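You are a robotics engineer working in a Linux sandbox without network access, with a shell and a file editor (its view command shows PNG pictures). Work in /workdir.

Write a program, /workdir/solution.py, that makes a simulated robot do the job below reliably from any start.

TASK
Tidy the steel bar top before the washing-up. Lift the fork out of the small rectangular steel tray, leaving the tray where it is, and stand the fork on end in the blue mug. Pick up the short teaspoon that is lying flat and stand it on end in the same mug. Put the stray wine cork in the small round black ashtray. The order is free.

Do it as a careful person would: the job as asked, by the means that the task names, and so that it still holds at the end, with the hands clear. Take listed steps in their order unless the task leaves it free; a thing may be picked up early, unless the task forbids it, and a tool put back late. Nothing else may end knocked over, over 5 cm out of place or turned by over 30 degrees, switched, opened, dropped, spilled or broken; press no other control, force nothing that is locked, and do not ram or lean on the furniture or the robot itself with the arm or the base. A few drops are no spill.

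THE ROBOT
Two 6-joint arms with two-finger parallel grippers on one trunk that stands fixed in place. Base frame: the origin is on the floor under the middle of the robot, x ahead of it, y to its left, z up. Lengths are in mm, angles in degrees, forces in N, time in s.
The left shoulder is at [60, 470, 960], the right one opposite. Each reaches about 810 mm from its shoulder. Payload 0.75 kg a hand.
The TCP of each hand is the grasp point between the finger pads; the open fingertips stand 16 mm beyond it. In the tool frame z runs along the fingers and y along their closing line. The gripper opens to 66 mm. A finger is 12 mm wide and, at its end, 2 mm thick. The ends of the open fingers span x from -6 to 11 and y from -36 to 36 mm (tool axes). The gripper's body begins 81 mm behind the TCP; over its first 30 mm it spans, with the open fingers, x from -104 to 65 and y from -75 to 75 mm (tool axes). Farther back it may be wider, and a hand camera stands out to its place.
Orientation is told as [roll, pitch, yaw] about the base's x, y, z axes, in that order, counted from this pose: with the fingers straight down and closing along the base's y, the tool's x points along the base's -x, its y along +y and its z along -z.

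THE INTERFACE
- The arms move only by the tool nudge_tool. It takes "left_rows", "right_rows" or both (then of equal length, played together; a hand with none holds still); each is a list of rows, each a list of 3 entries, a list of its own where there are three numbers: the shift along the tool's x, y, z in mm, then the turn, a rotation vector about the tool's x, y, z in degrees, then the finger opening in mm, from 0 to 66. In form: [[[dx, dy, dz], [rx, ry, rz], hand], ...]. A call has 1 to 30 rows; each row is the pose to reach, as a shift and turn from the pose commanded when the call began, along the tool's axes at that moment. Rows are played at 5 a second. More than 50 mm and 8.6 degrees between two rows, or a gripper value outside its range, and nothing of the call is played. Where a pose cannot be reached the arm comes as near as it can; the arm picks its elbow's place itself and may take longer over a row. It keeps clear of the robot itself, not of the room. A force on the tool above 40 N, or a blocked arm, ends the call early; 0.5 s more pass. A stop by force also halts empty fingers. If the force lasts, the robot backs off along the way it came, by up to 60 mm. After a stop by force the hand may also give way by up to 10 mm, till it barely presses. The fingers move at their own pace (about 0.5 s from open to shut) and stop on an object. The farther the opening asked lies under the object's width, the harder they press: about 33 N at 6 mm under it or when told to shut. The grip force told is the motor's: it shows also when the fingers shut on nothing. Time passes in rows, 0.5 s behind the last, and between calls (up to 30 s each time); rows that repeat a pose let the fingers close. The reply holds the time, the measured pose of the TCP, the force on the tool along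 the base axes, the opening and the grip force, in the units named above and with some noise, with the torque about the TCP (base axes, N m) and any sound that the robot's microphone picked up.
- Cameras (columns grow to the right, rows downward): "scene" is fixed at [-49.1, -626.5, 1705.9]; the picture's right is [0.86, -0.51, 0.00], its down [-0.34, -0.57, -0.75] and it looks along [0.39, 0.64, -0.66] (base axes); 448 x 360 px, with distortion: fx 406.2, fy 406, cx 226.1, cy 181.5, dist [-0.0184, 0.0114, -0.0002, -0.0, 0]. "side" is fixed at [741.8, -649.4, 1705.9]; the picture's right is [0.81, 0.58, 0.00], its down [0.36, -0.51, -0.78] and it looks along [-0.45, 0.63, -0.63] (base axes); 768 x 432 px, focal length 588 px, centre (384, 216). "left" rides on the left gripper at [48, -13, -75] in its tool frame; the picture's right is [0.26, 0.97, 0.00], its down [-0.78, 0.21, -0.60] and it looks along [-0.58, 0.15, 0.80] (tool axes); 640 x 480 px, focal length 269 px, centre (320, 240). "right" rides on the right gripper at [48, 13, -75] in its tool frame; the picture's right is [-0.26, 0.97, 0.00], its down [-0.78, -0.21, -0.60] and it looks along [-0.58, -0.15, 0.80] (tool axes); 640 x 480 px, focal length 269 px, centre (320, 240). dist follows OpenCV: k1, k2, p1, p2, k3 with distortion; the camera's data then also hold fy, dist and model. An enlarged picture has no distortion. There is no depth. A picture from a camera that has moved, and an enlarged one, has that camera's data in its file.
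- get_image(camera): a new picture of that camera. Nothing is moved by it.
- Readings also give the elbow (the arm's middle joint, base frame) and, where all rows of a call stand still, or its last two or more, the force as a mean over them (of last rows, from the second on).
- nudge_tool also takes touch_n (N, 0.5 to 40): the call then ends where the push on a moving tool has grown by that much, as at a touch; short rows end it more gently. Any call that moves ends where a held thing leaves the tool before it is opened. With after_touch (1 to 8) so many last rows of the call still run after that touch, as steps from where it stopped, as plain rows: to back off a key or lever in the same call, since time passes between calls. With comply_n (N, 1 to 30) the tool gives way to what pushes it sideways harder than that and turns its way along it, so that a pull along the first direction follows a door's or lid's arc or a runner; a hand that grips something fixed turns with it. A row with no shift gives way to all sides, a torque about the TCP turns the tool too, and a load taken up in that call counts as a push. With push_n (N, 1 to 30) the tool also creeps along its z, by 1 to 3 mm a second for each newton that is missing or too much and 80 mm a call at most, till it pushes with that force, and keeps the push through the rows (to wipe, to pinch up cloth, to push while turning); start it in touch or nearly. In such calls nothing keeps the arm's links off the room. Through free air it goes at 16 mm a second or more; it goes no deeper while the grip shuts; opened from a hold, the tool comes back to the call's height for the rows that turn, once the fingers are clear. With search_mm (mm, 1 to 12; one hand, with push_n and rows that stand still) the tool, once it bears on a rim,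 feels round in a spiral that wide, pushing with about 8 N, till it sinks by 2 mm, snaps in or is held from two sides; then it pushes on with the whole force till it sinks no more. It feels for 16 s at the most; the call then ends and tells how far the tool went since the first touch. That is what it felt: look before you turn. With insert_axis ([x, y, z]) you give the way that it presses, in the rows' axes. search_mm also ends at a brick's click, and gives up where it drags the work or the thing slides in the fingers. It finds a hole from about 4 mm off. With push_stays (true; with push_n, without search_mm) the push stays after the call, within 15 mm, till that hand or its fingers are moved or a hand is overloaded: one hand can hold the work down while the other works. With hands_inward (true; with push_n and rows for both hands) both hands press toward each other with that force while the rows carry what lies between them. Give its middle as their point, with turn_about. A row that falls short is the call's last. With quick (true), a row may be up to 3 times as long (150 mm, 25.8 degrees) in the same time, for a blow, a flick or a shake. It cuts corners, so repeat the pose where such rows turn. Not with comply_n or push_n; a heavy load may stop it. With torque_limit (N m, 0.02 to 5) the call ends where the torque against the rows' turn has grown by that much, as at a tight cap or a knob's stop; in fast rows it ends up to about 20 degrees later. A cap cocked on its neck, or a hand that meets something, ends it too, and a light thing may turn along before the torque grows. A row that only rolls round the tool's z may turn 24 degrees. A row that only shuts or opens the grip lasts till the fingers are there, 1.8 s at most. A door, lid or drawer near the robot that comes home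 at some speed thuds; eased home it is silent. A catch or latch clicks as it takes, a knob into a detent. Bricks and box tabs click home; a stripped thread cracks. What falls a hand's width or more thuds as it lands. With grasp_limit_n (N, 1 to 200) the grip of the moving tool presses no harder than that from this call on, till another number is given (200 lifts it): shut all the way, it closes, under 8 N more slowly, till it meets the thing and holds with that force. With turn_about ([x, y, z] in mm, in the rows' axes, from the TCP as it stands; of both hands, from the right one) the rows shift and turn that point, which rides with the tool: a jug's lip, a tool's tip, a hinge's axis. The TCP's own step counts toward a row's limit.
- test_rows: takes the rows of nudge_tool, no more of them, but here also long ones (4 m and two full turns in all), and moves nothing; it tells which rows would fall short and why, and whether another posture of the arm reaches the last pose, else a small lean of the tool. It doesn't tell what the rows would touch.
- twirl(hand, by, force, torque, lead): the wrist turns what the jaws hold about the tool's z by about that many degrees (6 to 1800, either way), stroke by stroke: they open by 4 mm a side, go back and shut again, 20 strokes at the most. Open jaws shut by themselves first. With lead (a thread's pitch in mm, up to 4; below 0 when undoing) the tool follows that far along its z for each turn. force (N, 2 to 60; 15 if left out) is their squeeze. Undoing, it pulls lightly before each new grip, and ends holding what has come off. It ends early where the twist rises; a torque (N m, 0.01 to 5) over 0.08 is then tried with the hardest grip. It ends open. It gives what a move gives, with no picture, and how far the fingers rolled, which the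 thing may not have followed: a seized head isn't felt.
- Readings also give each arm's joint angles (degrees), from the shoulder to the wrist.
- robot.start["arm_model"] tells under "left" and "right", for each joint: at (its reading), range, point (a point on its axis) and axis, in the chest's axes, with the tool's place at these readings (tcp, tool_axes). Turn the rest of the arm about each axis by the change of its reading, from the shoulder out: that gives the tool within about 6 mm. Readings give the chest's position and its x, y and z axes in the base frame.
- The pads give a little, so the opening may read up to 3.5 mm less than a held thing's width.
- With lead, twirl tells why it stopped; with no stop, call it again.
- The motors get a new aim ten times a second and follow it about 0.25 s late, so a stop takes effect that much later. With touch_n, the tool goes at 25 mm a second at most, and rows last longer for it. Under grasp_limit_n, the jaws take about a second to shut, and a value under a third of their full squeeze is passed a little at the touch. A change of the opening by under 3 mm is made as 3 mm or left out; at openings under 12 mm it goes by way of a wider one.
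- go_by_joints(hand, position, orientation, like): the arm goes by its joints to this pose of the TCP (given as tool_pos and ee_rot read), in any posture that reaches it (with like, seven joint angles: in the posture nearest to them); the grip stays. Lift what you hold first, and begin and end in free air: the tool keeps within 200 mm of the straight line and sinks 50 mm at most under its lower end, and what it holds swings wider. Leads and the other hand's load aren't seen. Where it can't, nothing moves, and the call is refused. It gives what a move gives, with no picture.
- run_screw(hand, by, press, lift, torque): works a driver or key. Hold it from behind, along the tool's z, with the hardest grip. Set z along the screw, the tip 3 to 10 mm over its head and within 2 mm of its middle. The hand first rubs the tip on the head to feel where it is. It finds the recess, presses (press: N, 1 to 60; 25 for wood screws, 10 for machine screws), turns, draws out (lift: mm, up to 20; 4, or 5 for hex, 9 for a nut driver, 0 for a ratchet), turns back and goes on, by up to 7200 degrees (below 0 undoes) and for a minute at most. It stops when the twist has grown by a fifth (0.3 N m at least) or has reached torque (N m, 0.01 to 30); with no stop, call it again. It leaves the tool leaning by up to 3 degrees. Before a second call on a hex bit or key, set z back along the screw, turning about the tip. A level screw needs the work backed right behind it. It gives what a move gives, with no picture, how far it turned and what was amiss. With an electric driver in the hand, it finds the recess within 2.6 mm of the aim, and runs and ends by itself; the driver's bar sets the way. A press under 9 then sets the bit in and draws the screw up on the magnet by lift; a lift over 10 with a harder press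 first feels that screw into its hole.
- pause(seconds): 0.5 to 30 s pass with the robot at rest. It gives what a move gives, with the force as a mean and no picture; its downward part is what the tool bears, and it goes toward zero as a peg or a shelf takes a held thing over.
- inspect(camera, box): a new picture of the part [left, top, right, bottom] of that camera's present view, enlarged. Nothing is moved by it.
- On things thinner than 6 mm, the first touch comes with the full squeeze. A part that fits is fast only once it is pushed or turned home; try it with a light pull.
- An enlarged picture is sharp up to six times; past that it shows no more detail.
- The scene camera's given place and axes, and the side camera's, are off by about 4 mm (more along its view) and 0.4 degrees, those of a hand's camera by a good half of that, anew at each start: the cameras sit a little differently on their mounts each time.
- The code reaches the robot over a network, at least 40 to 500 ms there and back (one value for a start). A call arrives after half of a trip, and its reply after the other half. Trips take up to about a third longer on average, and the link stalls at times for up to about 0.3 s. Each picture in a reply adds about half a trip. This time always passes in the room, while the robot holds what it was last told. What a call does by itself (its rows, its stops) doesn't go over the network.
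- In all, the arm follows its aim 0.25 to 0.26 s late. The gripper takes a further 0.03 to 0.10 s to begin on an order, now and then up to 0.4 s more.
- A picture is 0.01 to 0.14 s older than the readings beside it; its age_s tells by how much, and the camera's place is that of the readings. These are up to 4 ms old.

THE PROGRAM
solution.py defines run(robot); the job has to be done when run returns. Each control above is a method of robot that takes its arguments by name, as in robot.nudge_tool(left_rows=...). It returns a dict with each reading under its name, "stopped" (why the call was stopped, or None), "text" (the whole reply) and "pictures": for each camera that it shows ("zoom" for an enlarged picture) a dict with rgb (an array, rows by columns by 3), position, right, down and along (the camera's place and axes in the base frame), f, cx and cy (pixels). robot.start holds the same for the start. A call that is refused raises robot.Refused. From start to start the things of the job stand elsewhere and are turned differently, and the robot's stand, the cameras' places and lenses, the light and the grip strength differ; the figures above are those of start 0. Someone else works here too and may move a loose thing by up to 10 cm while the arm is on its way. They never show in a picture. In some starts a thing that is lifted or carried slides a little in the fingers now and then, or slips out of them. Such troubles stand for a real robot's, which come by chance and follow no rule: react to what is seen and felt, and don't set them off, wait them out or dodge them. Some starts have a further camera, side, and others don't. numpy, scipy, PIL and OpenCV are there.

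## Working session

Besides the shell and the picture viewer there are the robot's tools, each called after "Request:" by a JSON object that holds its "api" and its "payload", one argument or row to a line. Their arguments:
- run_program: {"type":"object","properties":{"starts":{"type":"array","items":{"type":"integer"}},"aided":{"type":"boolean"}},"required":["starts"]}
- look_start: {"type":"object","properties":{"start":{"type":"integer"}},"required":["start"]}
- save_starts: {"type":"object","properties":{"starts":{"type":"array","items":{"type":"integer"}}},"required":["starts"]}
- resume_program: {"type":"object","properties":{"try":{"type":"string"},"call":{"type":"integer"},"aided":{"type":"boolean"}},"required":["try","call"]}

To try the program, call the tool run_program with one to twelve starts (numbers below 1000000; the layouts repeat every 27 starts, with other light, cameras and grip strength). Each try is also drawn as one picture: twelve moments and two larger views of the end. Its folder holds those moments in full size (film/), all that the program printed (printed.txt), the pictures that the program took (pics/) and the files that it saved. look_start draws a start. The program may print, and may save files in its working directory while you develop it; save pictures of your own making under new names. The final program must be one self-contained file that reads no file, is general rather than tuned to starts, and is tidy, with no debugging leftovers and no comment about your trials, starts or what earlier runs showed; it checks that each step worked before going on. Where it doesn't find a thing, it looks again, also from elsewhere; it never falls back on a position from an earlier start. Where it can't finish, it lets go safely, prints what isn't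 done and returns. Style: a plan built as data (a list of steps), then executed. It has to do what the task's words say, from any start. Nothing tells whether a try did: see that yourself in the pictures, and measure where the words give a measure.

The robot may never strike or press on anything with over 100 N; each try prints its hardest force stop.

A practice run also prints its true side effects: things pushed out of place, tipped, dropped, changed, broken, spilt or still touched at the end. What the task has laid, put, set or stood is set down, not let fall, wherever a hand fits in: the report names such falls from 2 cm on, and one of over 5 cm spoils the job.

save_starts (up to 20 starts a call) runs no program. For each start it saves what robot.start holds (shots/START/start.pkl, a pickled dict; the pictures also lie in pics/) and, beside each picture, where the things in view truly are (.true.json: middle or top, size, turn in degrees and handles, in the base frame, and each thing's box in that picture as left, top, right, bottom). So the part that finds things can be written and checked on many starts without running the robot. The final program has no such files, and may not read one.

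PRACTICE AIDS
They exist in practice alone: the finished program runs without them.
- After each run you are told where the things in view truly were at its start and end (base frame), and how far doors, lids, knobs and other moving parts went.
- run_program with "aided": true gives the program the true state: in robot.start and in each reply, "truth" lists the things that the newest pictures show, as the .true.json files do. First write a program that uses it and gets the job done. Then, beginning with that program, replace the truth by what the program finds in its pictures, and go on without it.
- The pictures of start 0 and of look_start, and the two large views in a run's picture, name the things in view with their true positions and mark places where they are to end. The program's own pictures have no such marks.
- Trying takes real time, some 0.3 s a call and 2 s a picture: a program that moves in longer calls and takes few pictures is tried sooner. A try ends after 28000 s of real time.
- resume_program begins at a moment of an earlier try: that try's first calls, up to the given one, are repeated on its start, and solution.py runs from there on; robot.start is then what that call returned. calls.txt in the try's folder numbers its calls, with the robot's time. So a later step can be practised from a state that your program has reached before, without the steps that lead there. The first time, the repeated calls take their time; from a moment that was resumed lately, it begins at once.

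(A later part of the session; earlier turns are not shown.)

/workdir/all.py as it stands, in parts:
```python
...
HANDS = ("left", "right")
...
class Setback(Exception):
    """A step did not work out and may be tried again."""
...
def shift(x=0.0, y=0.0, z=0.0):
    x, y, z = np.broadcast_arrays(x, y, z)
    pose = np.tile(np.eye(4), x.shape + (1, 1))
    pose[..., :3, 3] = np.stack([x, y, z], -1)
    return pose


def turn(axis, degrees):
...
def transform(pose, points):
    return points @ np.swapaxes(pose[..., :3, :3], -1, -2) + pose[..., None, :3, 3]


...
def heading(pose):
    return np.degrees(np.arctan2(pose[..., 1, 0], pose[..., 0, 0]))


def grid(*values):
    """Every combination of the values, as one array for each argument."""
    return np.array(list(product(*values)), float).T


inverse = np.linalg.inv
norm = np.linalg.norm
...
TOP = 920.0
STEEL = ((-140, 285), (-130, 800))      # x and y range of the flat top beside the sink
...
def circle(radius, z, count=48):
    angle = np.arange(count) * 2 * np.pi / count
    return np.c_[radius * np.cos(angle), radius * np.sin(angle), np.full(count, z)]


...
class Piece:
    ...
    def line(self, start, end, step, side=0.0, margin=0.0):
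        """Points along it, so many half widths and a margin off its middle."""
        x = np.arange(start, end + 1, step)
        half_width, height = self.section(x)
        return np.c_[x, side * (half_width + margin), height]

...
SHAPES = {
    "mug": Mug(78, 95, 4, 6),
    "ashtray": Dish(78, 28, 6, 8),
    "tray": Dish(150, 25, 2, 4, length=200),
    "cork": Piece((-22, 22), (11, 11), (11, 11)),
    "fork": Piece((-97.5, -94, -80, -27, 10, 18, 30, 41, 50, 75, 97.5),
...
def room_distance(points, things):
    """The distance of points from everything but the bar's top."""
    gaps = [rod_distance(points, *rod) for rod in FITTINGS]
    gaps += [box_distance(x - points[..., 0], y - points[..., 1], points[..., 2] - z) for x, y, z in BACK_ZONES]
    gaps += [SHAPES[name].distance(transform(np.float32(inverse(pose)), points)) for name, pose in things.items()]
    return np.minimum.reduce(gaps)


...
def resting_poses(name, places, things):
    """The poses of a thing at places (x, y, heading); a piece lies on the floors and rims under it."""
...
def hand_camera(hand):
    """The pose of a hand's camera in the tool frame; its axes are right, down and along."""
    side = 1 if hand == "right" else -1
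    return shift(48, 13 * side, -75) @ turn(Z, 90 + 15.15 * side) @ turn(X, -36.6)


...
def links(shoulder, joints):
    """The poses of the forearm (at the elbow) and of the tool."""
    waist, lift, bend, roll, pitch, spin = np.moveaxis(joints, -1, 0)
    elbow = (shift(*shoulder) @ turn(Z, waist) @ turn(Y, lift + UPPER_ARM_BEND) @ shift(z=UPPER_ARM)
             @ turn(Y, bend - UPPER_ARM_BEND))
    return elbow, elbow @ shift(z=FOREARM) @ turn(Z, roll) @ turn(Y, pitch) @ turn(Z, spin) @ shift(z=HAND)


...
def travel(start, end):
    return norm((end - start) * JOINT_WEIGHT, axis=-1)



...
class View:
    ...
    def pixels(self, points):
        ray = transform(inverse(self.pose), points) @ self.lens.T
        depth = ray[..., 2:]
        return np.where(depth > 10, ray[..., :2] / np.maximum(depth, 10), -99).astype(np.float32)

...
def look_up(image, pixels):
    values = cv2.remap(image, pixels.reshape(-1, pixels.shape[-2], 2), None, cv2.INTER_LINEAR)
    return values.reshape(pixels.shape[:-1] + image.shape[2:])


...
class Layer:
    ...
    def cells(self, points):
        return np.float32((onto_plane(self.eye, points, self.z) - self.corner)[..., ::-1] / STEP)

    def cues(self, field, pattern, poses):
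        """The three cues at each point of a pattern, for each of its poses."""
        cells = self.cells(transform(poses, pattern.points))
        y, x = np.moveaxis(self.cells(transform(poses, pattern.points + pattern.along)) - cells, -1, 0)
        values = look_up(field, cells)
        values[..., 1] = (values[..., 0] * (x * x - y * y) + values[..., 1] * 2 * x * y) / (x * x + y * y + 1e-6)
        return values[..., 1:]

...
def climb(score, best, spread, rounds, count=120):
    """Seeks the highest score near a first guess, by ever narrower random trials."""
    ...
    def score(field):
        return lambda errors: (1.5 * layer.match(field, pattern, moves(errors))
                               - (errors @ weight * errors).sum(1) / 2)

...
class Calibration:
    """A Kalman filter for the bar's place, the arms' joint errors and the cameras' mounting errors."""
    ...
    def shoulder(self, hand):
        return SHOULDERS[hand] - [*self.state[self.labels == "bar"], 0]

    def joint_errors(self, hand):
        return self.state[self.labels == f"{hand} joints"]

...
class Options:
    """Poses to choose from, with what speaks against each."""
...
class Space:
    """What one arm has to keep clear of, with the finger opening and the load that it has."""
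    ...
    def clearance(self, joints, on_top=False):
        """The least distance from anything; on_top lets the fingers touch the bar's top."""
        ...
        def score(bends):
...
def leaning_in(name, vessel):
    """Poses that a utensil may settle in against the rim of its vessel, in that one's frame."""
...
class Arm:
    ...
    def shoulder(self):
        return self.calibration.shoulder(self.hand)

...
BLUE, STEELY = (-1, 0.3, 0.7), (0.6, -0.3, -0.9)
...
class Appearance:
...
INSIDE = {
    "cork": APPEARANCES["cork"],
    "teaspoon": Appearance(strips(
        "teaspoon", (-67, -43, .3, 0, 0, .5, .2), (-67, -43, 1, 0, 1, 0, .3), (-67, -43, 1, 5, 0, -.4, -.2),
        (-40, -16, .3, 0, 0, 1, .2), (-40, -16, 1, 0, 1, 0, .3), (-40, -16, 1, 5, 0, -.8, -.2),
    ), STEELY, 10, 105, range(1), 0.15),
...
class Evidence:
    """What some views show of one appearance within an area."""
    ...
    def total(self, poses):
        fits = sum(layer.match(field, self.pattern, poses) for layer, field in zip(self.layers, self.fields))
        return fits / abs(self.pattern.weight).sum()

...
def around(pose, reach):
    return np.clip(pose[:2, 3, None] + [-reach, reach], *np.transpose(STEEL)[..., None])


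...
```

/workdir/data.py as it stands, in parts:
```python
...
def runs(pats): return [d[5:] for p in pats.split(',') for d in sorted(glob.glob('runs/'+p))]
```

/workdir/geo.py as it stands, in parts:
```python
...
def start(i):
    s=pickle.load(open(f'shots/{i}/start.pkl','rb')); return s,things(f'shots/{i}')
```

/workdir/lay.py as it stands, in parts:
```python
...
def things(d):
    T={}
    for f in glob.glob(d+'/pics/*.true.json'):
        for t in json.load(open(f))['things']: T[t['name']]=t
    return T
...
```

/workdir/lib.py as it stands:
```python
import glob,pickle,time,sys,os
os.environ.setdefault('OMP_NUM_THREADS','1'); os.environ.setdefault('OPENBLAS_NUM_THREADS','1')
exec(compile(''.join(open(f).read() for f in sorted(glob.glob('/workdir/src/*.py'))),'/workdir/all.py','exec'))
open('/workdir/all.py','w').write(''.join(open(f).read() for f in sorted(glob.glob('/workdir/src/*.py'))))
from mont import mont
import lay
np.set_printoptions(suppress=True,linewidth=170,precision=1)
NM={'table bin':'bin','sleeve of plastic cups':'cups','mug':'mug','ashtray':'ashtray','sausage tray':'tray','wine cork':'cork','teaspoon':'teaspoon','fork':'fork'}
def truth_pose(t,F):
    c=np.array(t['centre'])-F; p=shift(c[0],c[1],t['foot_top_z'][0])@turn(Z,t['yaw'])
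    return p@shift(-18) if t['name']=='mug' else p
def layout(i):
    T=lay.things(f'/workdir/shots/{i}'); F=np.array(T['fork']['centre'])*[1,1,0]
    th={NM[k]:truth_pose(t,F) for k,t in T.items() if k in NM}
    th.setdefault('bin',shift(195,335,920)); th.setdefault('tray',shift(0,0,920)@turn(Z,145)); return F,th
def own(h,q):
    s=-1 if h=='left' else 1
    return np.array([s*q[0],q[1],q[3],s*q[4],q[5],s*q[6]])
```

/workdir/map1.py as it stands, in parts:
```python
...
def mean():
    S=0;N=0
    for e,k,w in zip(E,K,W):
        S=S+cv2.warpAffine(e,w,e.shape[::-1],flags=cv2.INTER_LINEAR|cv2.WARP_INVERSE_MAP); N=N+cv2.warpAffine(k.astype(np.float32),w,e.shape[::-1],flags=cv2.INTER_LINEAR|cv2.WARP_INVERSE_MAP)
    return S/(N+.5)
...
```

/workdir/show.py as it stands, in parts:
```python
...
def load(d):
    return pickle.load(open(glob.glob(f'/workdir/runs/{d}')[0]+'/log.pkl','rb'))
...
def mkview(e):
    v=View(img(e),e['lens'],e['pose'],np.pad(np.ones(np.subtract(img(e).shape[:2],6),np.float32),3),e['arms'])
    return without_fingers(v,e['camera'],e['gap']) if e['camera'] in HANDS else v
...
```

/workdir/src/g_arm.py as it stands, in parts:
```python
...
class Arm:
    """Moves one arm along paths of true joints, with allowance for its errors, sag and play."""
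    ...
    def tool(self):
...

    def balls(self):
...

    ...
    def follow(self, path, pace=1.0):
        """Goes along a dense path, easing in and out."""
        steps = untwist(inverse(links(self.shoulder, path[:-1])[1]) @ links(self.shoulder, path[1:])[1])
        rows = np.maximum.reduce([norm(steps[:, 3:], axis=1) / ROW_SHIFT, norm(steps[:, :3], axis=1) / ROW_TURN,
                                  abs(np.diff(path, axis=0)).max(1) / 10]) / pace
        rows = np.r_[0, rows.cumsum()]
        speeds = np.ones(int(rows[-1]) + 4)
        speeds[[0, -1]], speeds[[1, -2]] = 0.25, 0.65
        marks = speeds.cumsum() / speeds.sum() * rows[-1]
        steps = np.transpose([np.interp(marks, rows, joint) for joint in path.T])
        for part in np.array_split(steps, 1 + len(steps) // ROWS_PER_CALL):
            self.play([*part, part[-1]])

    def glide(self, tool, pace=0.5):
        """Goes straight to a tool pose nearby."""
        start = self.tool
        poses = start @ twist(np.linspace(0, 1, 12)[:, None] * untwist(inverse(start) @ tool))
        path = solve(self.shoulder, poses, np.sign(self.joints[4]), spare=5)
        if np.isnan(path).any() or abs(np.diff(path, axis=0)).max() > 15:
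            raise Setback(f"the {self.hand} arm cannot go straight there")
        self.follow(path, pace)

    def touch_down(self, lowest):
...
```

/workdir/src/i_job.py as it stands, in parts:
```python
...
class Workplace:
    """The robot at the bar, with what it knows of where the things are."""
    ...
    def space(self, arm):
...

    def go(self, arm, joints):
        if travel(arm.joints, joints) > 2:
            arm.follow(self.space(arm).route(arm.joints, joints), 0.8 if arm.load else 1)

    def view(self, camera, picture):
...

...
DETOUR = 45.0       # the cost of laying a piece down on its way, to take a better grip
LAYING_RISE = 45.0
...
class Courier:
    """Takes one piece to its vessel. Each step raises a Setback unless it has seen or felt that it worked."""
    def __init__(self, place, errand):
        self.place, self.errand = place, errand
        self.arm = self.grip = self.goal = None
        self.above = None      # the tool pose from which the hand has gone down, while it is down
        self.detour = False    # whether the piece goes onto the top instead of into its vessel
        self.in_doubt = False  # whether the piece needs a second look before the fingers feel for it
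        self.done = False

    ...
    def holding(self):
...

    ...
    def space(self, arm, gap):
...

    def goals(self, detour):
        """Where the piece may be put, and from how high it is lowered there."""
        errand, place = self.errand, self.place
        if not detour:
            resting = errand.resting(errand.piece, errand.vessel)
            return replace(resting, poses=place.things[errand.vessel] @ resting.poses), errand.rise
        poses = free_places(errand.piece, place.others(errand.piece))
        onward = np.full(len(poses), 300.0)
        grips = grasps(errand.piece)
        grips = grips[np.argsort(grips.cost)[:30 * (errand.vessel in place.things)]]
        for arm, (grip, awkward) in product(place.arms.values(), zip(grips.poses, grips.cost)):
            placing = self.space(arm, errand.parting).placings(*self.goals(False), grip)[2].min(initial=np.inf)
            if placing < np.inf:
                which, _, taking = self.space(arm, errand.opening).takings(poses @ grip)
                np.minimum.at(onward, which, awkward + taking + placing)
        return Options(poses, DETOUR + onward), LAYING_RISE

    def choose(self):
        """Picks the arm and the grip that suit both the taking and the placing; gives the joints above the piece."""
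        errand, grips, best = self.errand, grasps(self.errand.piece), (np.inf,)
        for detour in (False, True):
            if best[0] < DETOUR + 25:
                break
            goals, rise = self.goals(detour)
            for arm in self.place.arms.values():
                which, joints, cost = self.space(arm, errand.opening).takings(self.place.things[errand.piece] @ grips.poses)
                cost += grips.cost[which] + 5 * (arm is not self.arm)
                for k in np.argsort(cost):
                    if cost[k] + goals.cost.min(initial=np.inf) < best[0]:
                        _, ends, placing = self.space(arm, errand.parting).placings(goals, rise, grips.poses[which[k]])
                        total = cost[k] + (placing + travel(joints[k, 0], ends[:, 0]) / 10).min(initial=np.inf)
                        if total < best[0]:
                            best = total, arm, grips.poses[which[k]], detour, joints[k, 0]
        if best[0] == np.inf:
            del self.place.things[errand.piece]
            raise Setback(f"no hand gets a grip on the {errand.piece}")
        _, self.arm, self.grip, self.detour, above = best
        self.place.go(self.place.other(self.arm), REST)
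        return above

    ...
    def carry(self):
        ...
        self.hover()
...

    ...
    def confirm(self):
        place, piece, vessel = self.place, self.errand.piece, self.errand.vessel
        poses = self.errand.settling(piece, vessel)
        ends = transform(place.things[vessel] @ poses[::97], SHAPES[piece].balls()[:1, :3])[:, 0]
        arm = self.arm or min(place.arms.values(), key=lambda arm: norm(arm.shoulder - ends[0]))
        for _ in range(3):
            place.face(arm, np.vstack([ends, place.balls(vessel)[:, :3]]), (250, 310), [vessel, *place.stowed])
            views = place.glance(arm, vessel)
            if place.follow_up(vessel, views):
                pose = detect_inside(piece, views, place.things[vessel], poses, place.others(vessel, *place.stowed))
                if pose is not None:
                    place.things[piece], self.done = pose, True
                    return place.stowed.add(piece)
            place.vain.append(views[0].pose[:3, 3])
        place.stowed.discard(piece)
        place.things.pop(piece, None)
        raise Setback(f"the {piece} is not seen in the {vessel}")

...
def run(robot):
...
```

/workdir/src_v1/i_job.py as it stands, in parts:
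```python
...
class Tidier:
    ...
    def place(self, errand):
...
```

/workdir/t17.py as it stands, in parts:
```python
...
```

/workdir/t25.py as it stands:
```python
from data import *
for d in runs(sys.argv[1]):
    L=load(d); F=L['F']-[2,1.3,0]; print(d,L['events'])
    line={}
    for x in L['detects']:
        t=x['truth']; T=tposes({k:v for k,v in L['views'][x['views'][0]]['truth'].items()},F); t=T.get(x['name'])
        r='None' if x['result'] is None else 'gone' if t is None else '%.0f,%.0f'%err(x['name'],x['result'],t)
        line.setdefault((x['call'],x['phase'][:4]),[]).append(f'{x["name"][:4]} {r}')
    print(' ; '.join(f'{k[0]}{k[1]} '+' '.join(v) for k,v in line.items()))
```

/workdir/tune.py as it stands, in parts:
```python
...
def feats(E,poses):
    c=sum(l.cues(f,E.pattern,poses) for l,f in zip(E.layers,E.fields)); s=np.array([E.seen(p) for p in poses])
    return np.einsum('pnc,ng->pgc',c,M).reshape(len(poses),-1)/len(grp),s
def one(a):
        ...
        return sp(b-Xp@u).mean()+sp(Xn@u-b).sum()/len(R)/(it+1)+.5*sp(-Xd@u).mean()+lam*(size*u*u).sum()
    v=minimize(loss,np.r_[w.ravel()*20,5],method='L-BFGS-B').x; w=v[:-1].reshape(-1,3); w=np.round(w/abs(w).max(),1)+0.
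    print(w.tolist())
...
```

```bash
cd /workdir && python - <<'EOF'
s=open('src/g_arm.py').read()
s=s.replace('''        """Goes along a dense path, easing in and out."""''','''        """Goes along a dense path, easing in and out; tells whether the joints have kept to it."""''')
s=s.replace('''            self.play([*part, part[-1]])
''','''            self.play([*part, part[-1]])
            if abs(self.joints - part[-1]).max() > 8:
                return False
        return True
''')
s=s.replace('''        if np.isnan(path).any() or abs(np.diff(path, axis=0)).max() > 15:
            raise Setback(f"the {self.hand} arm cannot go straight there")
        self.follow(path, pace)
''','''        if np.isnan(path).any() or abs(np.diff(path, axis=0)).max() > 15 or not self.follow(path, pace):
            raise Setback(f"the {self.hand} arm cannot go straight there")
''')
open('src/g_arm.py','w').write(s)
s=open('src/i_job.py').read()
s=s.replace('''        if travel(arm.joints, joints) > 2:
            arm.follow(self.space(arm).route(arm.joints, joints), 0.8 if arm.load else 1)
''','''        for _ in range(3):
            if travel(arm.joints, joints) < 2 or arm.follow(self.space(arm).route(arm.joints, joints), 0.8 if arm.load else 1):
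                return
        raise Setback(f"the {arm.hand} arm does not keep to its way")
''')
s=s.replace('''        return Options(poses, DETOUR + onward), LAYING_RISE
''','''        if self.holding():
            poses, onward = np.vstack([poses, [self.origin]]), np.r_[onward, 400]
        return Options(poses, DETOUR + onward), LAYING_RISE
''')
s=s.replace("self.arm = self.grip = self.goal = None","self.arm = self.grip = self.origin = self.goal = None")
s=s.replace('''        del self.place.things[errand.piece]
        arm.load = errand.piece, inverse(self.grip)''','''        self.origin, arm.load = self.place.things.pop(errand.piece), (errand.piece, inverse(self.grip))''')
open('src/i_job.py','w').write(s)
EOF
cat > dry.py <<'EOF'
"""kinematic dry run: dry.py FROM TO  (seed>=27 jitters the layout)"""
from show import *
from multiprocessing import Pool
import io,contextlib,lib
cv2.setNumThreads(1); G=lib.__dict__
def one(seed):
    rng=np.random.default_rng(seed); i=seed%27; F,th=layout(i); F=F-[2,1.3,0]
    class R: pass
    R.start=pickle.load(open(f'shots/{i}/start.pkl','rb')); T={}
    th['mug']=shift(2,1.3)@th['mug']
    for k in SHAPES:
        p=np.r_[th[k][:2,3],heading(th[k])]+(rng.normal(size=3)*[2,2,1.5] if seed>=27 else 0); T[k]=resting_poses(k,p[None],T)[0]
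    if seed>=54:
        k=['cork','teaspoon','teaspoon'][rng.integers(3)]
        for _ in range(200):
            a=rng.uniform(0,6.3); p=shift(*rng.uniform(50,100)*np.r_[np.cos(a),np.sin(a)])@T[k]; b=carry(p,SHAPES[k].balls())
            if (room_distance(b[:,:3],{n:q for n,q in T.items() if n!=k})-b[:,3]).min()>15 and (b[:,:2]>np.min(STEEL,1)+10).all(): T[k]=p; break
    st=dict(rows=0,minc=99,routes=0,ev=[]); off=rng.normal(size=2)*3*(seed>=27)
    def find_bar(s): s.calibration.state[:2]=F[:2]+off; s.calibration.fits['bar']=3; s.things['mug']=T['mug']; st['W']=s
    def play(s,steps): s.readings=np.array(steps[-1]); st['rows']+=len(steps); s.gap=s.gap if s.load else s.opening
    def grip(s,o): s.opening=o; s.gap=o or (20 if s.tool[2,3]>0 and st['piece']=='cork' else 7)
    def touch(s,low): s.glide(shift(z=-7 if not s.load else -12)@s.tool)
    def snap(s,arm): s.calibration.fits[arm.hand]+=1; return s.view(arm.hand,s.whole[arm.hand]).__class__(None,None,arm.tool@hand_camera(arm.hand),None,None)
    def spot(s,name,views,area): s.things[name]=T[name]; return True
    def inside(name,views,ves,poses,things):
        g=st['goal']; P=ves@poses
        if name=='cork': return g
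        return P[(norm(P[:,:3,0]-(g[:3,0]*[3,3,1]+rng.normal(size=3)*.1),axis=1)).argmin()]
    Workplace.find_bar=find_bar; Arm.play=play; Arm.grip=grip; Arm.touch_down=touch; Workplace.snap=snap; Workplace.overview=lambda s:[]; Workplace.glance=lambda s,a,n:[s.snap(a)]; Workplace.spot=spot
    G['detect_again']=lambda n,v,p,t:p; G['detect_inside']=inside
    if not hasattr(Courier,'_t'): Courier._t,Courier._r,Space._route=Courier.take,Courier.release,Space.route
    def take(s): st['piece']=s.errand.piece; st['ev'].append(s.errand.piece[0]+s.arm.hand[0]+'*'*s.detour); s._t()
    def release(s): st['goal']=s.goal; T[s.errand.piece]=s.goal; s._r()
    def route(s,a,b):
        j=s._route(a,b); c=s.clearance(j); st['routes']+=1; st['minc']=min(st['minc'],c.min()); st['flips']=st.get('flips',0)+(np.diff(np.sign(j[:,4]))!=0).sum()
        if s.load is not None: st['hi']=max(st.get('hi',0),transform(links(s.shoulder,j)[1],s.load[:,:3])[...,2].mean(1).max()-TOP)
        return j
    Courier.take=take; Courier.release=release; Space.route=route
    out=io.StringIO(); t0=time.time()
    with contextlib.redirect_stdout(out): run(R)
    from collections import Counter
    return f"{seed} {' '.join(st['ev'])} rows {st['rows']} minc {st['minc']:.0f} hi {st.get('hi',0):.0f} flips {st.get('flips')} {time.time()-t0:.0f}s {dict(Counter(out.getvalue().splitlines())) or ''}"
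if __name__=='__main__':
    for l in Pool(2).imap(one,range(int(sys.argv[1]),int(sys.argv[2]))): print(l,flush=True)
EOF
timeout 570 python dry.py 27 54
```

```text
27 cl tr fr rows 559 minc 20 hi 225 flips 2 15s 
28 cl tl fr* fl rows 732 minc 16 hi 225 flips 0 10s 
29 cl tr fr rows 637 minc 19 hi 222 flips 0 11s 
30 cl tr fr rows 584 minc 19 hi 222 flips 0 11s 
31 cl tl fr rows 724 minc 18 hi 222 flips 2 12s 
32 cl tr fr rows 628 minc 21 hi 226 flips 4 9s 
33 cl tr fr rows 662 minc 18 hi 222 flips 4 7s 
34 cl tl fr rows 596 minc 8 hi 224 flips 2 11s 
35 cl tl fr* fl rows 730 minc 10 hi 226 flips 0 17s 
36 cl tr fr rows 601 minc 20 hi 228 flips 4 8s 
37 cl tl* tl fr rows 697 minc 11 hi 222 flips 0 17s 
38 cl tr fr rows 572 minc 20 hi 222 flips 2 9s 
39 cl tr fr rows 595 minc 13 hi 222 flips 0 12s 
40 cl tr fr rows 628 minc 18 hi 222 flips 0 12s 
41 cl tr* tr fr rows 730 minc 10 hi 225 flips 2 13s 
42 cl tr fr rows 693 minc 14 hi 222 flips 0 10s 
43 cl tr fr rows 621 minc 20 hi 228 flips 4 10s 
44 cl tl* tr fr rows 685 minc 16 hi 222 flips 0 15s 
45 cl tr fr rows 577 minc 16 hi 222 flips 0 8s 
46 cl tl fr rows 556 minc 9 hi 222 flips 0 10s 
47 cl tr fr rows 600 minc 15 hi 229 flips 4 11s 
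48 cl tl fr rows 635 minc 7 hi 222 flips 0 12s 
49 cl tr fr rows 584 minc 21 hi 222 flips 0 10s 
50 cl tl* tr fr rows 769 minc 20 hi 222 flips 0 18s 
51 cl tl* tl fr rows 741 minc 8 hi 222 flips 2 17s 
52 cl tr fr rows 615 minc 17 hi 222 flips 2 10s 
53 cl tl* tl fr rows 706 minc 16 hi 228 flips 2 22s 
```

```bash
cd /workdir && timeout 570 python dry.py 54 135 | awk '{ if ($0 ~ /\{/ || $0 ~ /minc [-0-7] /) print; n++ } END {print n" layouts"}'
```

```text
84 cl tr fr rows 600 minc 6 hi 222 flips 0 10s 
81 layouts
```

```bash
cd /workdir && python t25.py '011*' | grep -v '^011' | python -c "
import sys,re
for l in sys.stdin:
    print([s for s in l.strip().split(' ; ') if re.search(r'None|gone| ([6-9]|\d\d+),|,([4-9]|\d\d+)',s)])"; python show.py 011_start21 'take tea' | cut -c1-170; python t17.py '011*' 20 | cut -c1-200 | head -30
```

```text
[]
[]
[]
['93appr teas 3,5', '97appr teas 3,4']
[]
[]
[]
[]
[]
79 take teasp l 6 tcp [-119.9  197.4  961.5] err [0.6 0.2 0.4] F [ 0. -2.  6.] gap 30.5  (array([-33., 269., 927.]), 12.0, 18)
80 take teasp l 6 tcp [-113.   198.1  943.5] err [ 0.7  1.  -0.5] F [-1.  2.  4.] gap 30.5  (array([-33., 269., 927.]), 12.0, 18)
81 take teasp l 1 tcp [-113.1  198.   941.1] err [-0.1 -0.1 -2.4] F [ 1. -2.  6.] gap 30.5  (array([-33., 269., 927.]), 12.0, 18)
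82 take teasp l 1 tcp [-112.9  197.3  937.5] err [ 0.1 -0.7 -3.6] F [-0. -3.  6.] gap 30.5  (array([-33., 269., 927.]), 12.0, 18)
83 take teasp l 1 tcp [-112.9  197.8  934.7] err [ 0.   0.5 -2.9] F [-0.  0.  7.] gap 30.5  (array([-33., 269., 927.]), 12.0, 18)
84 take teasp l 1 tcp [-112.3  197.8  934.3] err [ 0.6 -0.  -0.3] F [ 2. -6. 14.] gap 29.7  (array([-33., 269., 927.]), 12.0, 18)
85 take teasp l 1 tcp [-112.7  197.2  934.8] err [-0.4 -0.6  0.5] F [ 1. -5. 16.] gap 29.4  (array([-33., 269., 927.]), 12.0, 18)
86 take teasp l 1 tcp [-112.9  197.8  934.8] err [-0.2  0.7 -0.1] F [-7. 15. -1.] gap 30.5  (array([-33., 269., 927.]), 12.0, 18)
87 take teasp l 1 tcp [-113.4  197.5  934.7] err [-0.5 -0.3 -0. ] F [-5. 12. -0.] gap 0.0  (array([-33., 269., 927.]), 12.0, 18)
98 take teasp l 6 tcp [-74.8 262.  960. ] err [ 0.5  0.7 -1.1] F [-1.  0.  4.] gap 30.0  (array([-33., 269., 927.]), 12.0, 18)
99 take teasp l 5 tcp [-68.6 262.3 945. ] err [-0.1 -0.   0.9] F [-0. -1.  6.] gap 30.0  (array([-33., 269., 927.]), 12.0, 18)
100 take teasp l 1 tcp [-68.2 262.  943.2] err [ 0.4 -0.3 -1.7] F [ 2. -2.  5.] gap 30.0  (array([-33., 269., 927.]), 12.0, 18)
101 take teasp l 1 tcp [-67.9 262.1 939.2] err [ 0.3  0.1 -4.1] F [ 0. -3.  5.] gap 30.0  (array([-33., 269., 927.]), 12.0, 18)
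102 take teasp l 1 tcp [-67.  261.9 936.6] err [ 0.9 -0.2 -2.6] F [ 1. -2.  6.] gap 30.0  (array([-33., 269., 927.]), 12.0, 18)
103 take teasp l 1 tcp [-67.1 261.9 934.7] err [-0.1 -0.1 -1.8] F [ 2. -5. 11.] gap 29.7  (array([-33., 269., 927.]), 12.0, 18)
104 take teasp l 1 tcp [-67.6 261.6 934.3] err [-0.5 -0.3 -0.4] F [ 2. -4. 15.] gap 29.4  (array([-33., 269., 927.]), 12.0, 18)
105 take teasp l 1 tcp [-67.7 261.9 935.1] err [-0.1  0.3  0.8] F [-5.  6.  3.] gap 29.7  (array([-33., 269., 927.]), 12.0, 18)
106 take teasp l 1 tcp [-67.7 261.3 935.6] err [-0.  -0.6  0.5] F [ 0. -3.  5.] gap 6.5  (array([-32., 267., 928.]), 11.0, 21)
107 take teasp l 8 tcp [-84.4 258.5 987.9] err [-1.5 -0.7 -0.5] F [ 1. -1. -8.] gap 6.5  (array([-49., 264., 980.]), 11.0, 22)
108 take teaspoon get_image {'camera': 'left'}
011_start18 
011_start19 
011_start20 
011_start21 teaspoon@78-79(take teaspoon) [42, 73, 0]
011_start22 
011_start23 
011_start24 
011_start25 
011_start26 
```

```bash
cd /workdir && cat > t33.py <<'EOF'
from data import *
def samples(pats):
    for d in runs(pats):
        L=load(d); F=L['F']
        for x in L['insides']:
            if x['name']=='cork': continue
            inn={n:norm(np.array(x['truth'][n]['centre'])[:2]-F[:2]-x['vessel'][:2,3])<55 and x['truth'][n]['centre'][2]>960 for n in('teaspoon','fork')}
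            yield d,L,x,inn
if __name__=='__main__':
    ims=[]
    for d,L,x,inn in samples(sys.argv[1]):
        if not inn[sys.argv[2]] or (sys.argv[2]=='teaspoon' and inn['fork']): continue
        for i in x['views'][:int(sys.argv[3])]:
            v=mkview(L['views'][i]); m=x['vessel']
            c=v.pixels(transform(m,np.array([[0,0,115.]])))[0]; r=int(125*v.lens[0,0]/norm(v.pose[:3,3]-m[:3,3]-[0,0,115]))
            im=cv2.warpAffine(v.rgb,np.float32([[110/r,0,110-c[0]*110/r],[0,110/r,110-c[1]*110/r]]),(220,220),flags=cv2.INTER_CUBIC)
            cv2.putText(im,d[9:]+' '+L['views'][i]['camera'][0]+' %.0f'%(v.pose[2,3]-TOP),(2,12),0,.45,(255,255,0),1); ims.append(im)
    ims+=[ims[0]*0]*(-len(ims)%8)
    cv2.imwrite('v/a.png',np.vstack([np.hstack(ims[i:i+8]) for i in range(0,len(ims),8)])[...,::-1])
EOF
python t33.py '01[01]*' fork 2
```

```text
(no output)
```

View /workdir/v/a.png

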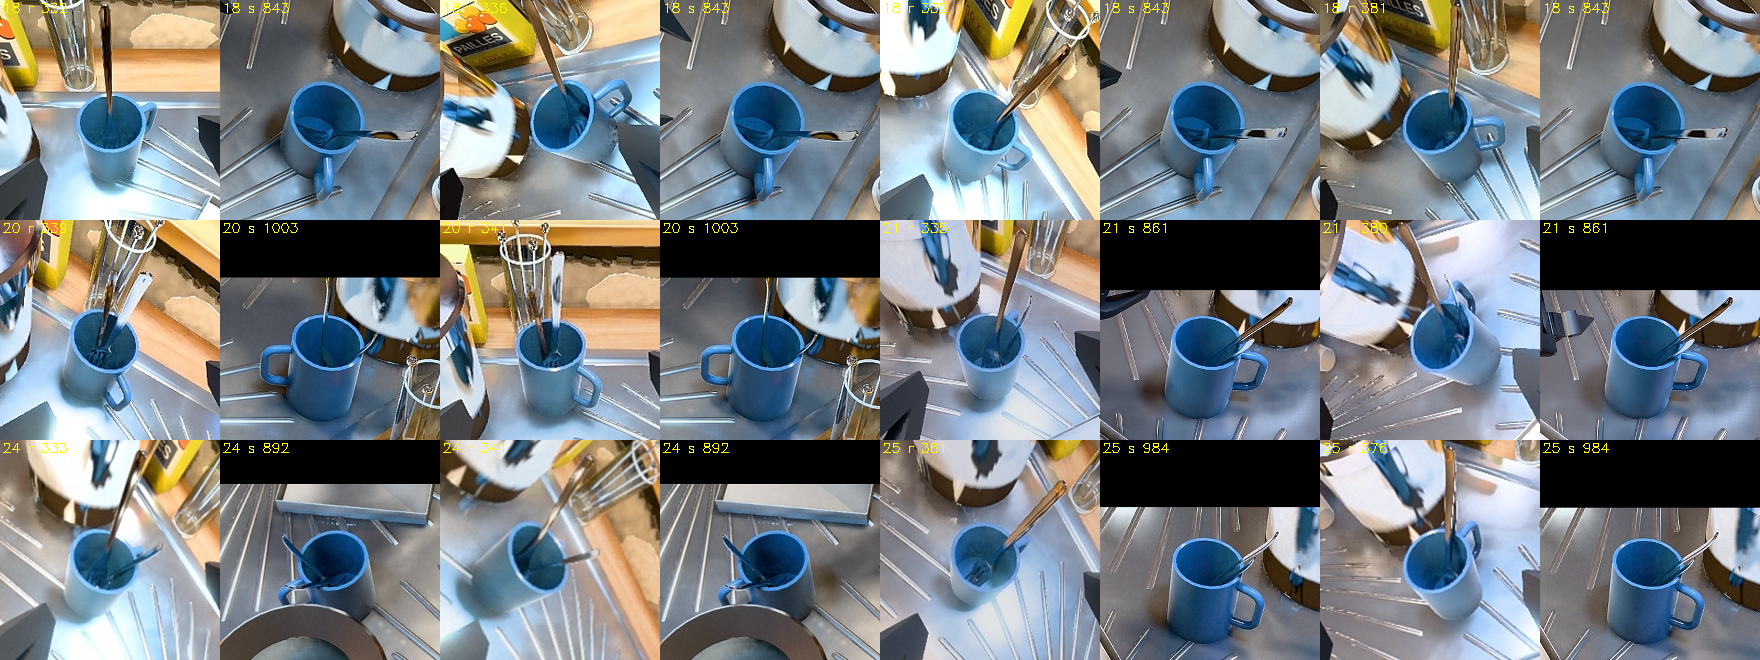

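```bash
cd /workdir && cat > tune2.py <<'EOF'
from t33 import *
from scipy.optimize import minimize
name=sys.argv[1]; A=INSIDE[name]; per=2; POW=.85
G=len(A.lines)//per; grp=np.concatenate([np.full(len(l[0]),i//per) for i,l in enumerate(A.lines)]); M=np.eye(G)[grp]
poses=leaning_in(name,'mug')
def one(d):
    out=[]; prev=None
    for d,L,x,inn in samples(d):
        if name=='teaspoon' and inn['fork']: continue
        ids=[i for i in x['views'] if L['views'][i]['camera']!='side']; sets=[ids]
        if prev and prev[0]==inn: sets.append(prev[1][:1]+ids)
        prev=inn,ids
        for ids in sets:
            E=Evidence(A,[mkview(L['views'][i]) for i in ids],around(x['vessel'],60),x['things']); P=x['vessel']@poses
            c=sum(l.cues(f,E.pattern,P) for l,f in zip(E.layers,E.fields)); f=np.einsum('pnc,ng->pgc',c,M).reshape(len(P),-1)/len(grp)
            s=sum(look_up(l.seen,l.cells(transform(P,E.pattern.points))).mean(1) for l in E.layers)
            ok=None
            if inn[name]:
                tc=np.array(x['truth'][name]['centre'])-L['F']+[2,1.3,0]; ok=norm((P@shift(0,0,8))[:,:2,3]-tc[:2],axis=1)<13
            out.append((f'{d[9:]}:{ids}',np.float32(f),np.float32(s),ok))
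    return out
R=sum(Pool(2).map(one,runs(sys.argv[2])),[])
w=np.array([l[1] for l in A.lines[::per]],float); size=np.repeat(M.sum(0),3)/len(grp); lam=float(sys.argv[3]); N=[]
for it in range(6):
    v=w.ravel()/(abs(w.ravel())*size).sum(); Xp=[]; sp_=[]; sn=[]
    for lab,f,s,ok in R:
        t=f@v; z=t/(s+.25)**POW; k=t.argmax()
        if ok is None: sn.append((z[k],lab)); N.append(f[k]/(s[k]+.25)**POW)
        else: sp_.append((z[k],lab,ok[k])); k=np.where(ok,t,-9).argmax(); Xp.append(f[k]/(s[k]+.25)**POW)
    print('pos',[round(float(a[0]),2) for a in sorted(sp_)][:12],len(sp_),'right',sum(a[2] for a in sp_),'neg',[round(float(a[0]),2) for a in sorted(sn)[::-1]][:10],len(sn))
    if it==5: break
    Xp=np.array(Xp); Xn=np.array(N); sp=lambda x:np.logaddexp(0,x)
    u=minimize(lambda u:sp(u[-1]-Xp@u[:-1]).mean()+sp(Xn@u[:-1]-u[-1]).mean()+lam*(size*u[:-1]**2).sum(),np.r_[w.ravel()*20,5],method='L-BFGS-B').x
    w=u[:-1].reshape(-1,3); w=np.round(w/abs(w).max(),1)+0.
print(w.tolist()); print(sorted(sp_)[:4]); print(sorted(sn)[-4:])
EOF
python tune2.py fork '01[01]*' 3e-4;  python tune2.py teaspoon '01[01]*' 3e-4
```

```text
pos [0.12, 0.13, 0.14, 0.15, 0.15, 0.17, 0.18, 0.18, 0.19, 0.19, 0.2, 0.21] 18 right 9 neg [0.28, 0.25, 0.24, 0.22, 0.22, 0.22, 0.21, 0.21, 0.2, 0.2] 41
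pos [0.05, 0.05, 0.05, 0.05, 0.05, 0.05, 0.05, 0.06, 0.06, 0.06, 0.06, 0.06] 18 right 7 neg [0.08, 0.07, 0.07, 0.06, 0.06, 0.06, 0.06, 0.06, 0.06, 0.06] 41
pos [0.09, 0.09, 0.1, 0.1, 0.1, 0.11, 0.11, 0.11, 0.11, 0.11, 0.12, 0.13] 18 right 11 neg [0.12, 0.12, 0.12, 0.12, 0.11, 0.11, 0.11, 0.1, 0.1, 0.1] 41
pos [0.08, 0.08, 0.08, 0.1, 0.1, 0.1, 0.1, 0.1, 0.11, 0.12, 0.12, 0.12] 18 right 10 neg [0.12, 0.12, 0.1, 0.09, 0.09, 0.09, 0.09, 0.09, 0.09, 0.08] 41
pos [0.08, 0.08, 0.08, 0.08, 0.09, 0.09, 0.09, 0.1, 0.11, 0.11, 0.11, 0.11] 18 right 11 neg [0.12, 0.1, 0.1, 0.1, 0.09, 0.09, 0.09, 0.08, 0.08, 0.08] 41
pos [0.06, 0.07, 0.08, 0.08, 0.08, 0.08, 0.09, 0.09, 0.1, 0.1, 0.1, 0.1] 18 right 10 neg [0.11, 0.1, 0.08, 0.08, 0.08, 0.07, 0.07, 0.07, 0.07, 0.07] 41
[[0.3, 1.0, 0.4], [0.3, -0.3, 0.1], [-0.8, -0.8, -0.5], [0.3, -0.2, -0.3], [0.6, 0.5, -0.4], [0.4, 0.6, -0.6]]
[(np.float64(0.0642782888030525), '18:[64, 65]', np.False_), (np.float64(0.06900936808547388), '25:[61, 62]', np.True_), (np.float64(0.07587617524325975), '18:[61, 64, 65]', np.False_), (np.float64(0.07642893004281816), '20:[61, 62]', np.False_)]
[(np.float64(0.07993111216590394), '20:[45, 48, 49]'), (np.float64(0.08285648307041753), '22:[45, 46]'), (np.float64(0.09782043882156563), '19:[48, 49]'), (np.float64(0.11355105000810468), '20:[48, 49]')]
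pos [0.13, 0.16, 0.17, 0.17, 0.19, 0.2, 0.2, 0.2, 0.2, 0.21, 0.21, 0.21] 30 right 26 neg [0.19, 0.14, 0.14, 0.13, 0.13, 0.13, 0.12, 0.11, 0.1, 0.1] 11
pos [0.07, 0.08, 0.1, 0.1, 0.11, 0.11, 0.12, 0.12, 0.12, 0.13, 0.13, 0.14] 30 right 24 neg [0.15, 0.08, 0.07, 0.06, 0.06, 0.06, 0.06, 0.04, 0.04, 0.03] 11
pos [0.07, 0.1, 0.11, 0.12, 0.13, 0.13, 0.13, 0.13, 0.13, 0.13, 0.14, 0.14] 30 right 28 neg [0.1, 0.06, 0.05, 0.05, 0.05, 0.04, 0.04, 0.04, 0.04, 0.03] 11
pos [0.1, 0.13, 0.14, 0.14, 0.15, 0.15, 0.17, 0.17, 0.17, 0.18, 0.18, 0.18] 30 right 28 neg [0.14, 0.08, 0.07, 0.06, 0.06, 0.06, 0.06, 0.06, 0.05, 0.05] 11
pos [0.09, 0.14, 0.14, 0.14, 0.15, 0.16, 0.17, 0.17, 0.17, 0.18, 0.19, 0.19] 30 right 29 neg [0.15, 0.07, 0.07, 0.05, 0.05, 0.05, 0.05, 0.05, 0.04, 0.03] 11
pos [0.09, 0.14, 0.14, 0.14, 0.15, 0.16, 0.16, 0.17, 0.17, 0.18, 0.18, 0.19] 30 right 29 neg [0.14, 0.07, 0.06, 0.06, 0.05, 0.05, 0.05, 0.05, 0.04, 0.04] 11
[[0.4, 0.7, 0.0], [0.5, 0.2, 0.0], [-0.1, -0.2, -0.3], [0.7, 1.0, 0.3], [0.5, 0.3, 0.2], [-0.3, -0.3, 0.0]]
[(np.float64(0.08898026430963143), '25:[48, 49]', np.True_), (np.float64(0.13521380725555066), '20:[45, 46]', np.False_), (np.float64(0.1379793881635023), '22:[48, 49]', np.True_), (np.float64(0.13867446142420126), '25:[45, 46]', np.True_)]
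[(np.float64(0.05800472508663354), '18:[32, 33]'), (np.float64(0.0649093543962085), '25:[32, 33]'), (np.float64(0.06989271953181843), '26:[32, 33]'), (np.float64(0.13992194568003616), '24:[32, 33]')]
```

```bash
cd /workdir && cat > t34.py <<'EOF'
from t33 import *
def lean_poses(name,pl):
    place,swing,lean=pl.T[:3]; piece=SHAPES[name]
    return turn(Z,place)@shift(33,0,95)@turn(Z,swing)@turn(Y,lean+90)
def handle(a,b,y): return np.c_[-np.arange(a,b,3.),np.full(len(np.arange(a,b,3.)),y),np.zeros(len(np.arange(a,b,3.)))]
def pat(rows): return [(handle(a,b,s*y),w) for a,b,y,*w in rows for s in(-1,1)]
PL=grid(range(0,360,3),range(-40,41,10),range(18,43,4)).T
def best(E,ves):
    fit=lambda pl:E.total(ves@lean_poses('fork',pl))-1e-3*(np.maximum(abs(pl[:,1])-45,0)**2+np.maximum(abs(pl[:,2]-30)-14,0)**2)
    t=fit(PL); o=np.argsort(-t); st=[]
    for k in o[:200]:
        if all(abs((PL[k,0]-s[0]+180)%360-180)>10 for s in st): st.append(PL[k])
        if len(st)==3: break
    return max((climb(fit,s,np.diag([9.,25,4]),8,60) for s in st),key=lambda r:r[0])
VAR={'edge':[(35,80,4.3,1,0,0),(-15,33,3.3,.5,0,0)],
     'edge2':[(35,80,4.3,1,0,0),(35,80,1.5,.5,0,0),(-15,33,3.3,.5,0,0)],
     'edge3':[(35,80,4.3,1,0,.3),(35,80,1.5,.5,.3,0),(35,80,10,-.5,-.3,-.3),(-15,33,3.3,.5,0,0),(-15,33,1,.3,.3,0)],
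     'outer':[(35,80,4.3,1,0,0),(35,80,1.5,.5,0,0),(35,80,10,-.5,0,0)]}
def one(d):
    out=[]
    for d,L,x,inn in samples(d):
        ids=[i for i in x['views'] if L['views'][i]['camera']!='side']; r={}
        for k,rows in VAR.items():
            A=Appearance(pat(rows),STEELY,10,135,range(1),.1); A.lines+=[(handle(-20,90,0)*[1,1,1],(0,0,0))]
            for lab,ii in (('h',ids[:1]),('hs',ids)):
                E=Evidence(A,[mkview(L['views'][i]) for i in ii],around(x['vessel'],60),{}); s,p=best(E,x['vessel']); r[k+lab]=E.score((x['vessel']@lean_poses('fork',p[None]))[0])
        out.append((d[9:],inn,r))
    return out
if __name__=='__main__':
    R=sum(Pool(2).map(one,runs('01[01]*')),[])
    for k in R[0][2]:
        print(k,'pos',np.round(sorted(float(r[2][k]) for r in R if r[1]['fork']),2).tolist(),'neg',np.round(sorted(float(r[2][k]) for r in R if not r[1]['fork'])[::-1][:12],2).tolist())
EOF
python t34.py
```

```text
edgeh pos [0.39, 0.41, 0.43, 0.46, 0.5, 0.5, 0.51, 0.52, 0.53, 0.54, 0.56, 0.6] neg [0.61, 0.55, 0.55, 0.52, 0.51, 0.51, 0.5, 0.49, 0.49, 0.49, 0.48, 0.48]
edgehs pos [0.32, 0.33, 0.34, 0.34, 0.35, 0.35, 0.36, 0.36, 0.38, 0.39, 0.41, 0.45] neg [0.44, 0.41, 0.38, 0.38, 0.37, 0.36, 0.35, 0.34, 0.34, 0.33, 0.33, 0.33]
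edge2h pos [0.39, 0.44, 0.44, 0.45, 0.45, 0.49, 0.49, 0.51, 0.53, 0.53, 0.56, 0.6] neg [0.55, 0.52, 0.52, 0.52, 0.5, 0.5, 0.49, 0.49, 0.49, 0.49, 0.49, 0.48]
edge2hs pos [0.29, 0.31, 0.32, 0.33, 0.34, 0.35, 0.35, 0.36, 0.37, 0.37, 0.4, 0.41] neg [0.45, 0.43, 0.37, 0.36, 0.35, 0.35, 0.35, 0.35, 0.34, 0.34, 0.34, 0.34]
edge3h pos [0.24, 0.24, 0.26, 0.26, 0.3, 0.31, 0.31, 0.31, 0.32, 0.34, 0.34, 0.39] neg [0.3, 0.29, 0.29, 0.28, 0.28, 0.28, 0.28, 0.27, 0.27, 0.27, 0.26, 0.25]
edge3hs pos [0.16, 0.16, 0.17, 0.18, 0.21, 0.23, 0.25, 0.26, 0.26, 0.27, 0.3, 0.3] neg [0.22, 0.22, 0.2, 0.2, 0.2, 0.19, 0.19, 0.18, 0.18, 0.18, 0.18, 0.18]
outerh pos [0.31, 0.33, 0.36, 0.37, 0.37, 0.38, 0.38, 0.39, 0.41, 0.41, 0.41, 0.45] neg [0.44, 0.43, 0.43, 0.42, 0.41, 0.41, 0.41, 0.4, 0.39, 0.39, 0.39, 0.39]
outerhs pos [0.22, 0.23, 0.24, 0.24, 0.25, 0.25, 0.25, 0.25, 0.26, 0.3, 0.31, 0.31] neg [0.32, 0.3, 0.3, 0.29, 0.29, 0.27, 0.27, 0.27, 0.26, 0.26, 0.26, 0.26]
```

```bash
cd /workdir && cat > t35.py <<'EOF'
from data import *
# in-hand drift: the true centre in the frame of the final calibrated tool, relative to the assumed load pose
for d in runs(sys.argv[1]):
    L=load(d); F=L['F']-[2,1.3,0]; cal=Calibration(); cal.state=L['calls'][-1]['state']; line=d[4:]
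    for key,cs in groupby(enumerate(L['calls']),key=lambda ic:tuple((h,l[0]) for h,l in (ic[1]['load'] or {}).items() if l)):
        if not key: continue
        h,n=key[0]; P=[]; G=[]
        for i,c in cs:
            if c['steps'] is None or n not in c['truth'] or c['phase'].startswith('release'): continue
            T=links(cal.shoulder(h),own(h,c['reply'][h+'_joint angles'])+cal.joint_errors(h))[1]@c['load'][h][1]
            P.append(transform(inverse(T),np.array([c['truth'][n]['centre']])-F)[0]); G.append(c['reply'][h+'_finger_gap'])
        if len(P)>2: P=np.array(P); line+=f' | {n[:2]}{h[0]} {P[0].round().astype(int)}->{(P[min(len(P)-1,-7 if len(P)>8 else 2)]-P[0]).round().astype(int)},{(P[-1]-P[0]).round().astype(int)} g{G[0]:.1f}/{G[-1]:.1f}'
    print(line)
EOF
python t35.py '009*,01*'
```

```text
start10 | col [3 0 9]->[ 0 -1 -1],[ 0 -1 -1] g20.2/20.2 | tel [4 1 1]->[ 1 -2 -2],[ 1 -2  1] g6.8/7.0 | tel [0 0 5]->[2 0 1],[2 3 3] g7.0/7.0 | for [2 1 7]->[2 0 1],[ 2 -1  5] g9.7/9.7
start11 | col [-4  3  9]->[ 1  1 -2],[ 1  2 -2] g20.4/20.4 | ter [3 0 5]->[ 4 -1 -2],[ 5 -2 -1] g8.0/8.0 | for [0 0 9]->[ 5 -1 -2],[ 6 -1  0] g9.0/9.0
start12 | col [-1 -1 13]->[ 0 -1  0],[ 1 -1 -1] g20.2/20.2 | ter [-1  0  6]->[ 2  0 -2],[ 0 -1 -1] g7.3/7.3 | for [ 1  1 10]->[1 1 0],[0 0 4] g8.9/8.9
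start13 | col [ 0 -1 10]->[0 1 0],[0 1 0] g20.4/20.6 | ter [-1  1  4]->[ 5  1 -1],[ 5  1 -1] g7.2/7.2
start14 | col [-1  1 11]->[ 0  0 -2],[ 0  0 -1] g20.2/20.2 | ter [4 0 6]->[-1  0 -1],[-1  0  0] g7.0/7.0 | ter [ 1 -1  8]->[-2  3 -1],[-3  3 -2] g7.4/7.4 | for [-1  0 12]->[-3  1 -2],[-5  1 -1] g9.0/9.0
start15 | col [-2  0  8]->[ 0  2 -1],[0 1 0] g20.4/20.4 | ter [-1  0  7]->[-1  0  0],[-1  1 -1] g6.8/6.8
start16 | col [1 1 8]->[ 1 -2 -1],[ 0 -2  0] g20.4/20.4 | ter [0 1 8]->[-4 -2 -2],[70 89  7] g6.9/9.0 | for [ 1  1 11]->[-2  1 -1],[-1 -1 -3] g9.0/9.0
start17 | col [ 2 -1 10]->[0 1 0],[0 0 0] g20.2/20.2 | tel [-4  1  3]->[1 0 0],[1 0 0] g7.2/7.2 | ter [ 1 -1  8]->[-2  1 -1],[-1  1 -1] g6.8/6.8 | for [ 0  1 10]->[1 0 1],[1 0 1] g9.0/9.0
start9 | col [ 0 -1  7]->[-2  2  1],[-3  2  1] g20.5/20.5 | ter [1 2 1]->[ 6 -3  5],[ 6 -4  6] g7.4/7.5 | for [0 0 7]->[ 3 -1  3],[ 4 -1  5] g9.6/9.5
start18 | col [ 2 -1  7]->[-4  3  0],[-4  3  0] g20.7/20.7 | for [-1 -1 13]->[  1   3 -11],[  0   3 -10] g9.0/9.0
start19 | col [ 1  1 11]->[-1  0  0],[-1  1  0] g20.2/20.2 | tel [2 0 9]->[0 4 2],[1 3 3] g7.2/7.2
start18 | col [-1  0  9]->[-4  1  0],[-3  1  0] g20.7/20.4 | ter [2 1 8]->[-4  2 -3],[-3  2 -2] g8.1/7.5 | for [-1  1 11]->[-3  3 -8],[-3  2  0] g9.0/9.0
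start19 | col [ 3 -1 11]->[ 1  0 -1],[ 0  1 -2] g20.2/20.0 | tel [ 4 -1  8]->[2 3 1],[1 2 1] g7.0/7.0
start20 | col [-2 -4  8]->[0 1 2],[1 1 2] g20.2/20.2 | ter [1 0 5]->[4 3 1],[2 3 1] g7.7/7.7 | for [0 0 9]->[3 2 4],[3 1 4] g9.0/8.6
start21 | col [ 0 -1 12]->[1 0 0],[1 0 1] g20.5/20.5 | tel [-1  1  9]->[-2  1 -1],[-2  1  0] g6.5/6.5 | for [-3  0  8]->[ 0  1 -3],[-2  0 -1] g8.9/8.9
start22 | col [0 1 8]->[ 0  0 -1],[0 1 0] g20.4/20.4 | ter [1 2 5]->[ 4 -2  0],[ 3 -2  1] g7.5/7.5
start23 | col [-2  0  9]->[-1  2 -1],[0 1 0] g20.5/20.5 | tel [ 1 -1  2]->[ 0  3 -1],[0 3 2] g6.5/6.5 | ter [1 1 8]->[-2  1 -2],[-1  1 -2] g7.9/7.9 | for [-2  0  9]->[-1  2  2],[0 1 4] g9.0/9.0
start24 | col [-1 -2  9]->[ 1  1 -1],[1 1 0] g20.5/20.5 | tel [-4  1  3]->[3 1 0],[4 1 0] g6.6/6.6 | tel [-1  2  5]->[ 2 -2 -1],[ 1 -2 -1] g6.9/6.9 | for [ 0 -3 12]->[ 0  2 -1],[-1  2  0] g8.9/8.9
start25 | col [ 0  2 13]->[ 1  0 -1],[1 0 0] g20.7/20.7 | ter [-3  3  9]->[-2  1 -6],[-2  1 -6] g7.5/7.5 | for [-2  1 13]->[-1  4 -4],[-3  4 -1] g8.8/8.8
start26 | col [ 3  0 10]->[0 0 1],[-1  1  0] g20.3/20.3 | tel [0 0 5]->[1 0 0],[ 1  0 -1] g7.0/7.0 | tel [1 1 5]->[2 0 0],[2 0 0] g8.1/8.1 | for [0 0 9]->[-3  0 -1],[-3  0 -1] g8.8/8.8
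```

```bash
cd /workdir && cat > t36.py <<'EOF'
from data import *
def hovers(pats,name):
    for d in runs(pats):
        L=load(d)
        for e in L['views']:
            if e['camera'] in HANDS and e['load'] and e['load'][0]==name and e['phase'].startswith(sys.argv[3] if len(sys.argv)>3 else 'carry'): yield d,L,e
if __name__=='__main__':
    ims=[]; name=sys.argv[2]
    for d,L,e in hovers(sys.argv[1],name):
        v=mkview(e); tool=v.pose@inverse(hand_camera(e['camera'])); P=tool@e['load'][1]; im=v.rgb.copy(); S=SHAPES[name]
        for s in(-1,1):
            for p in v.pixels(transform(P,S.line(S.along[0],S.along[-1],12,s))): cv2.circle(im,tuple(int(a) for a in p),2,(255,0,0),-1)
        im=cv2.resize(im[:,160:480],(200,300),interpolation=cv2.INTER_AREA); cv2.putText(im,d[1:3]+' '+d[9:],(2,12),0,.45,(255,255,0),1); ims.append(im)
    ims+=[ims[0]*0]*(-len(ims)%8)
    cv2.imwrite('v/a.png',np.vstack([np.hstack(ims[i:i+8]) for i in range(0,len(ims),8)])[...,::-1])
EOF
python t36.py '009*,01*' fork
```

```text
(no output)
```

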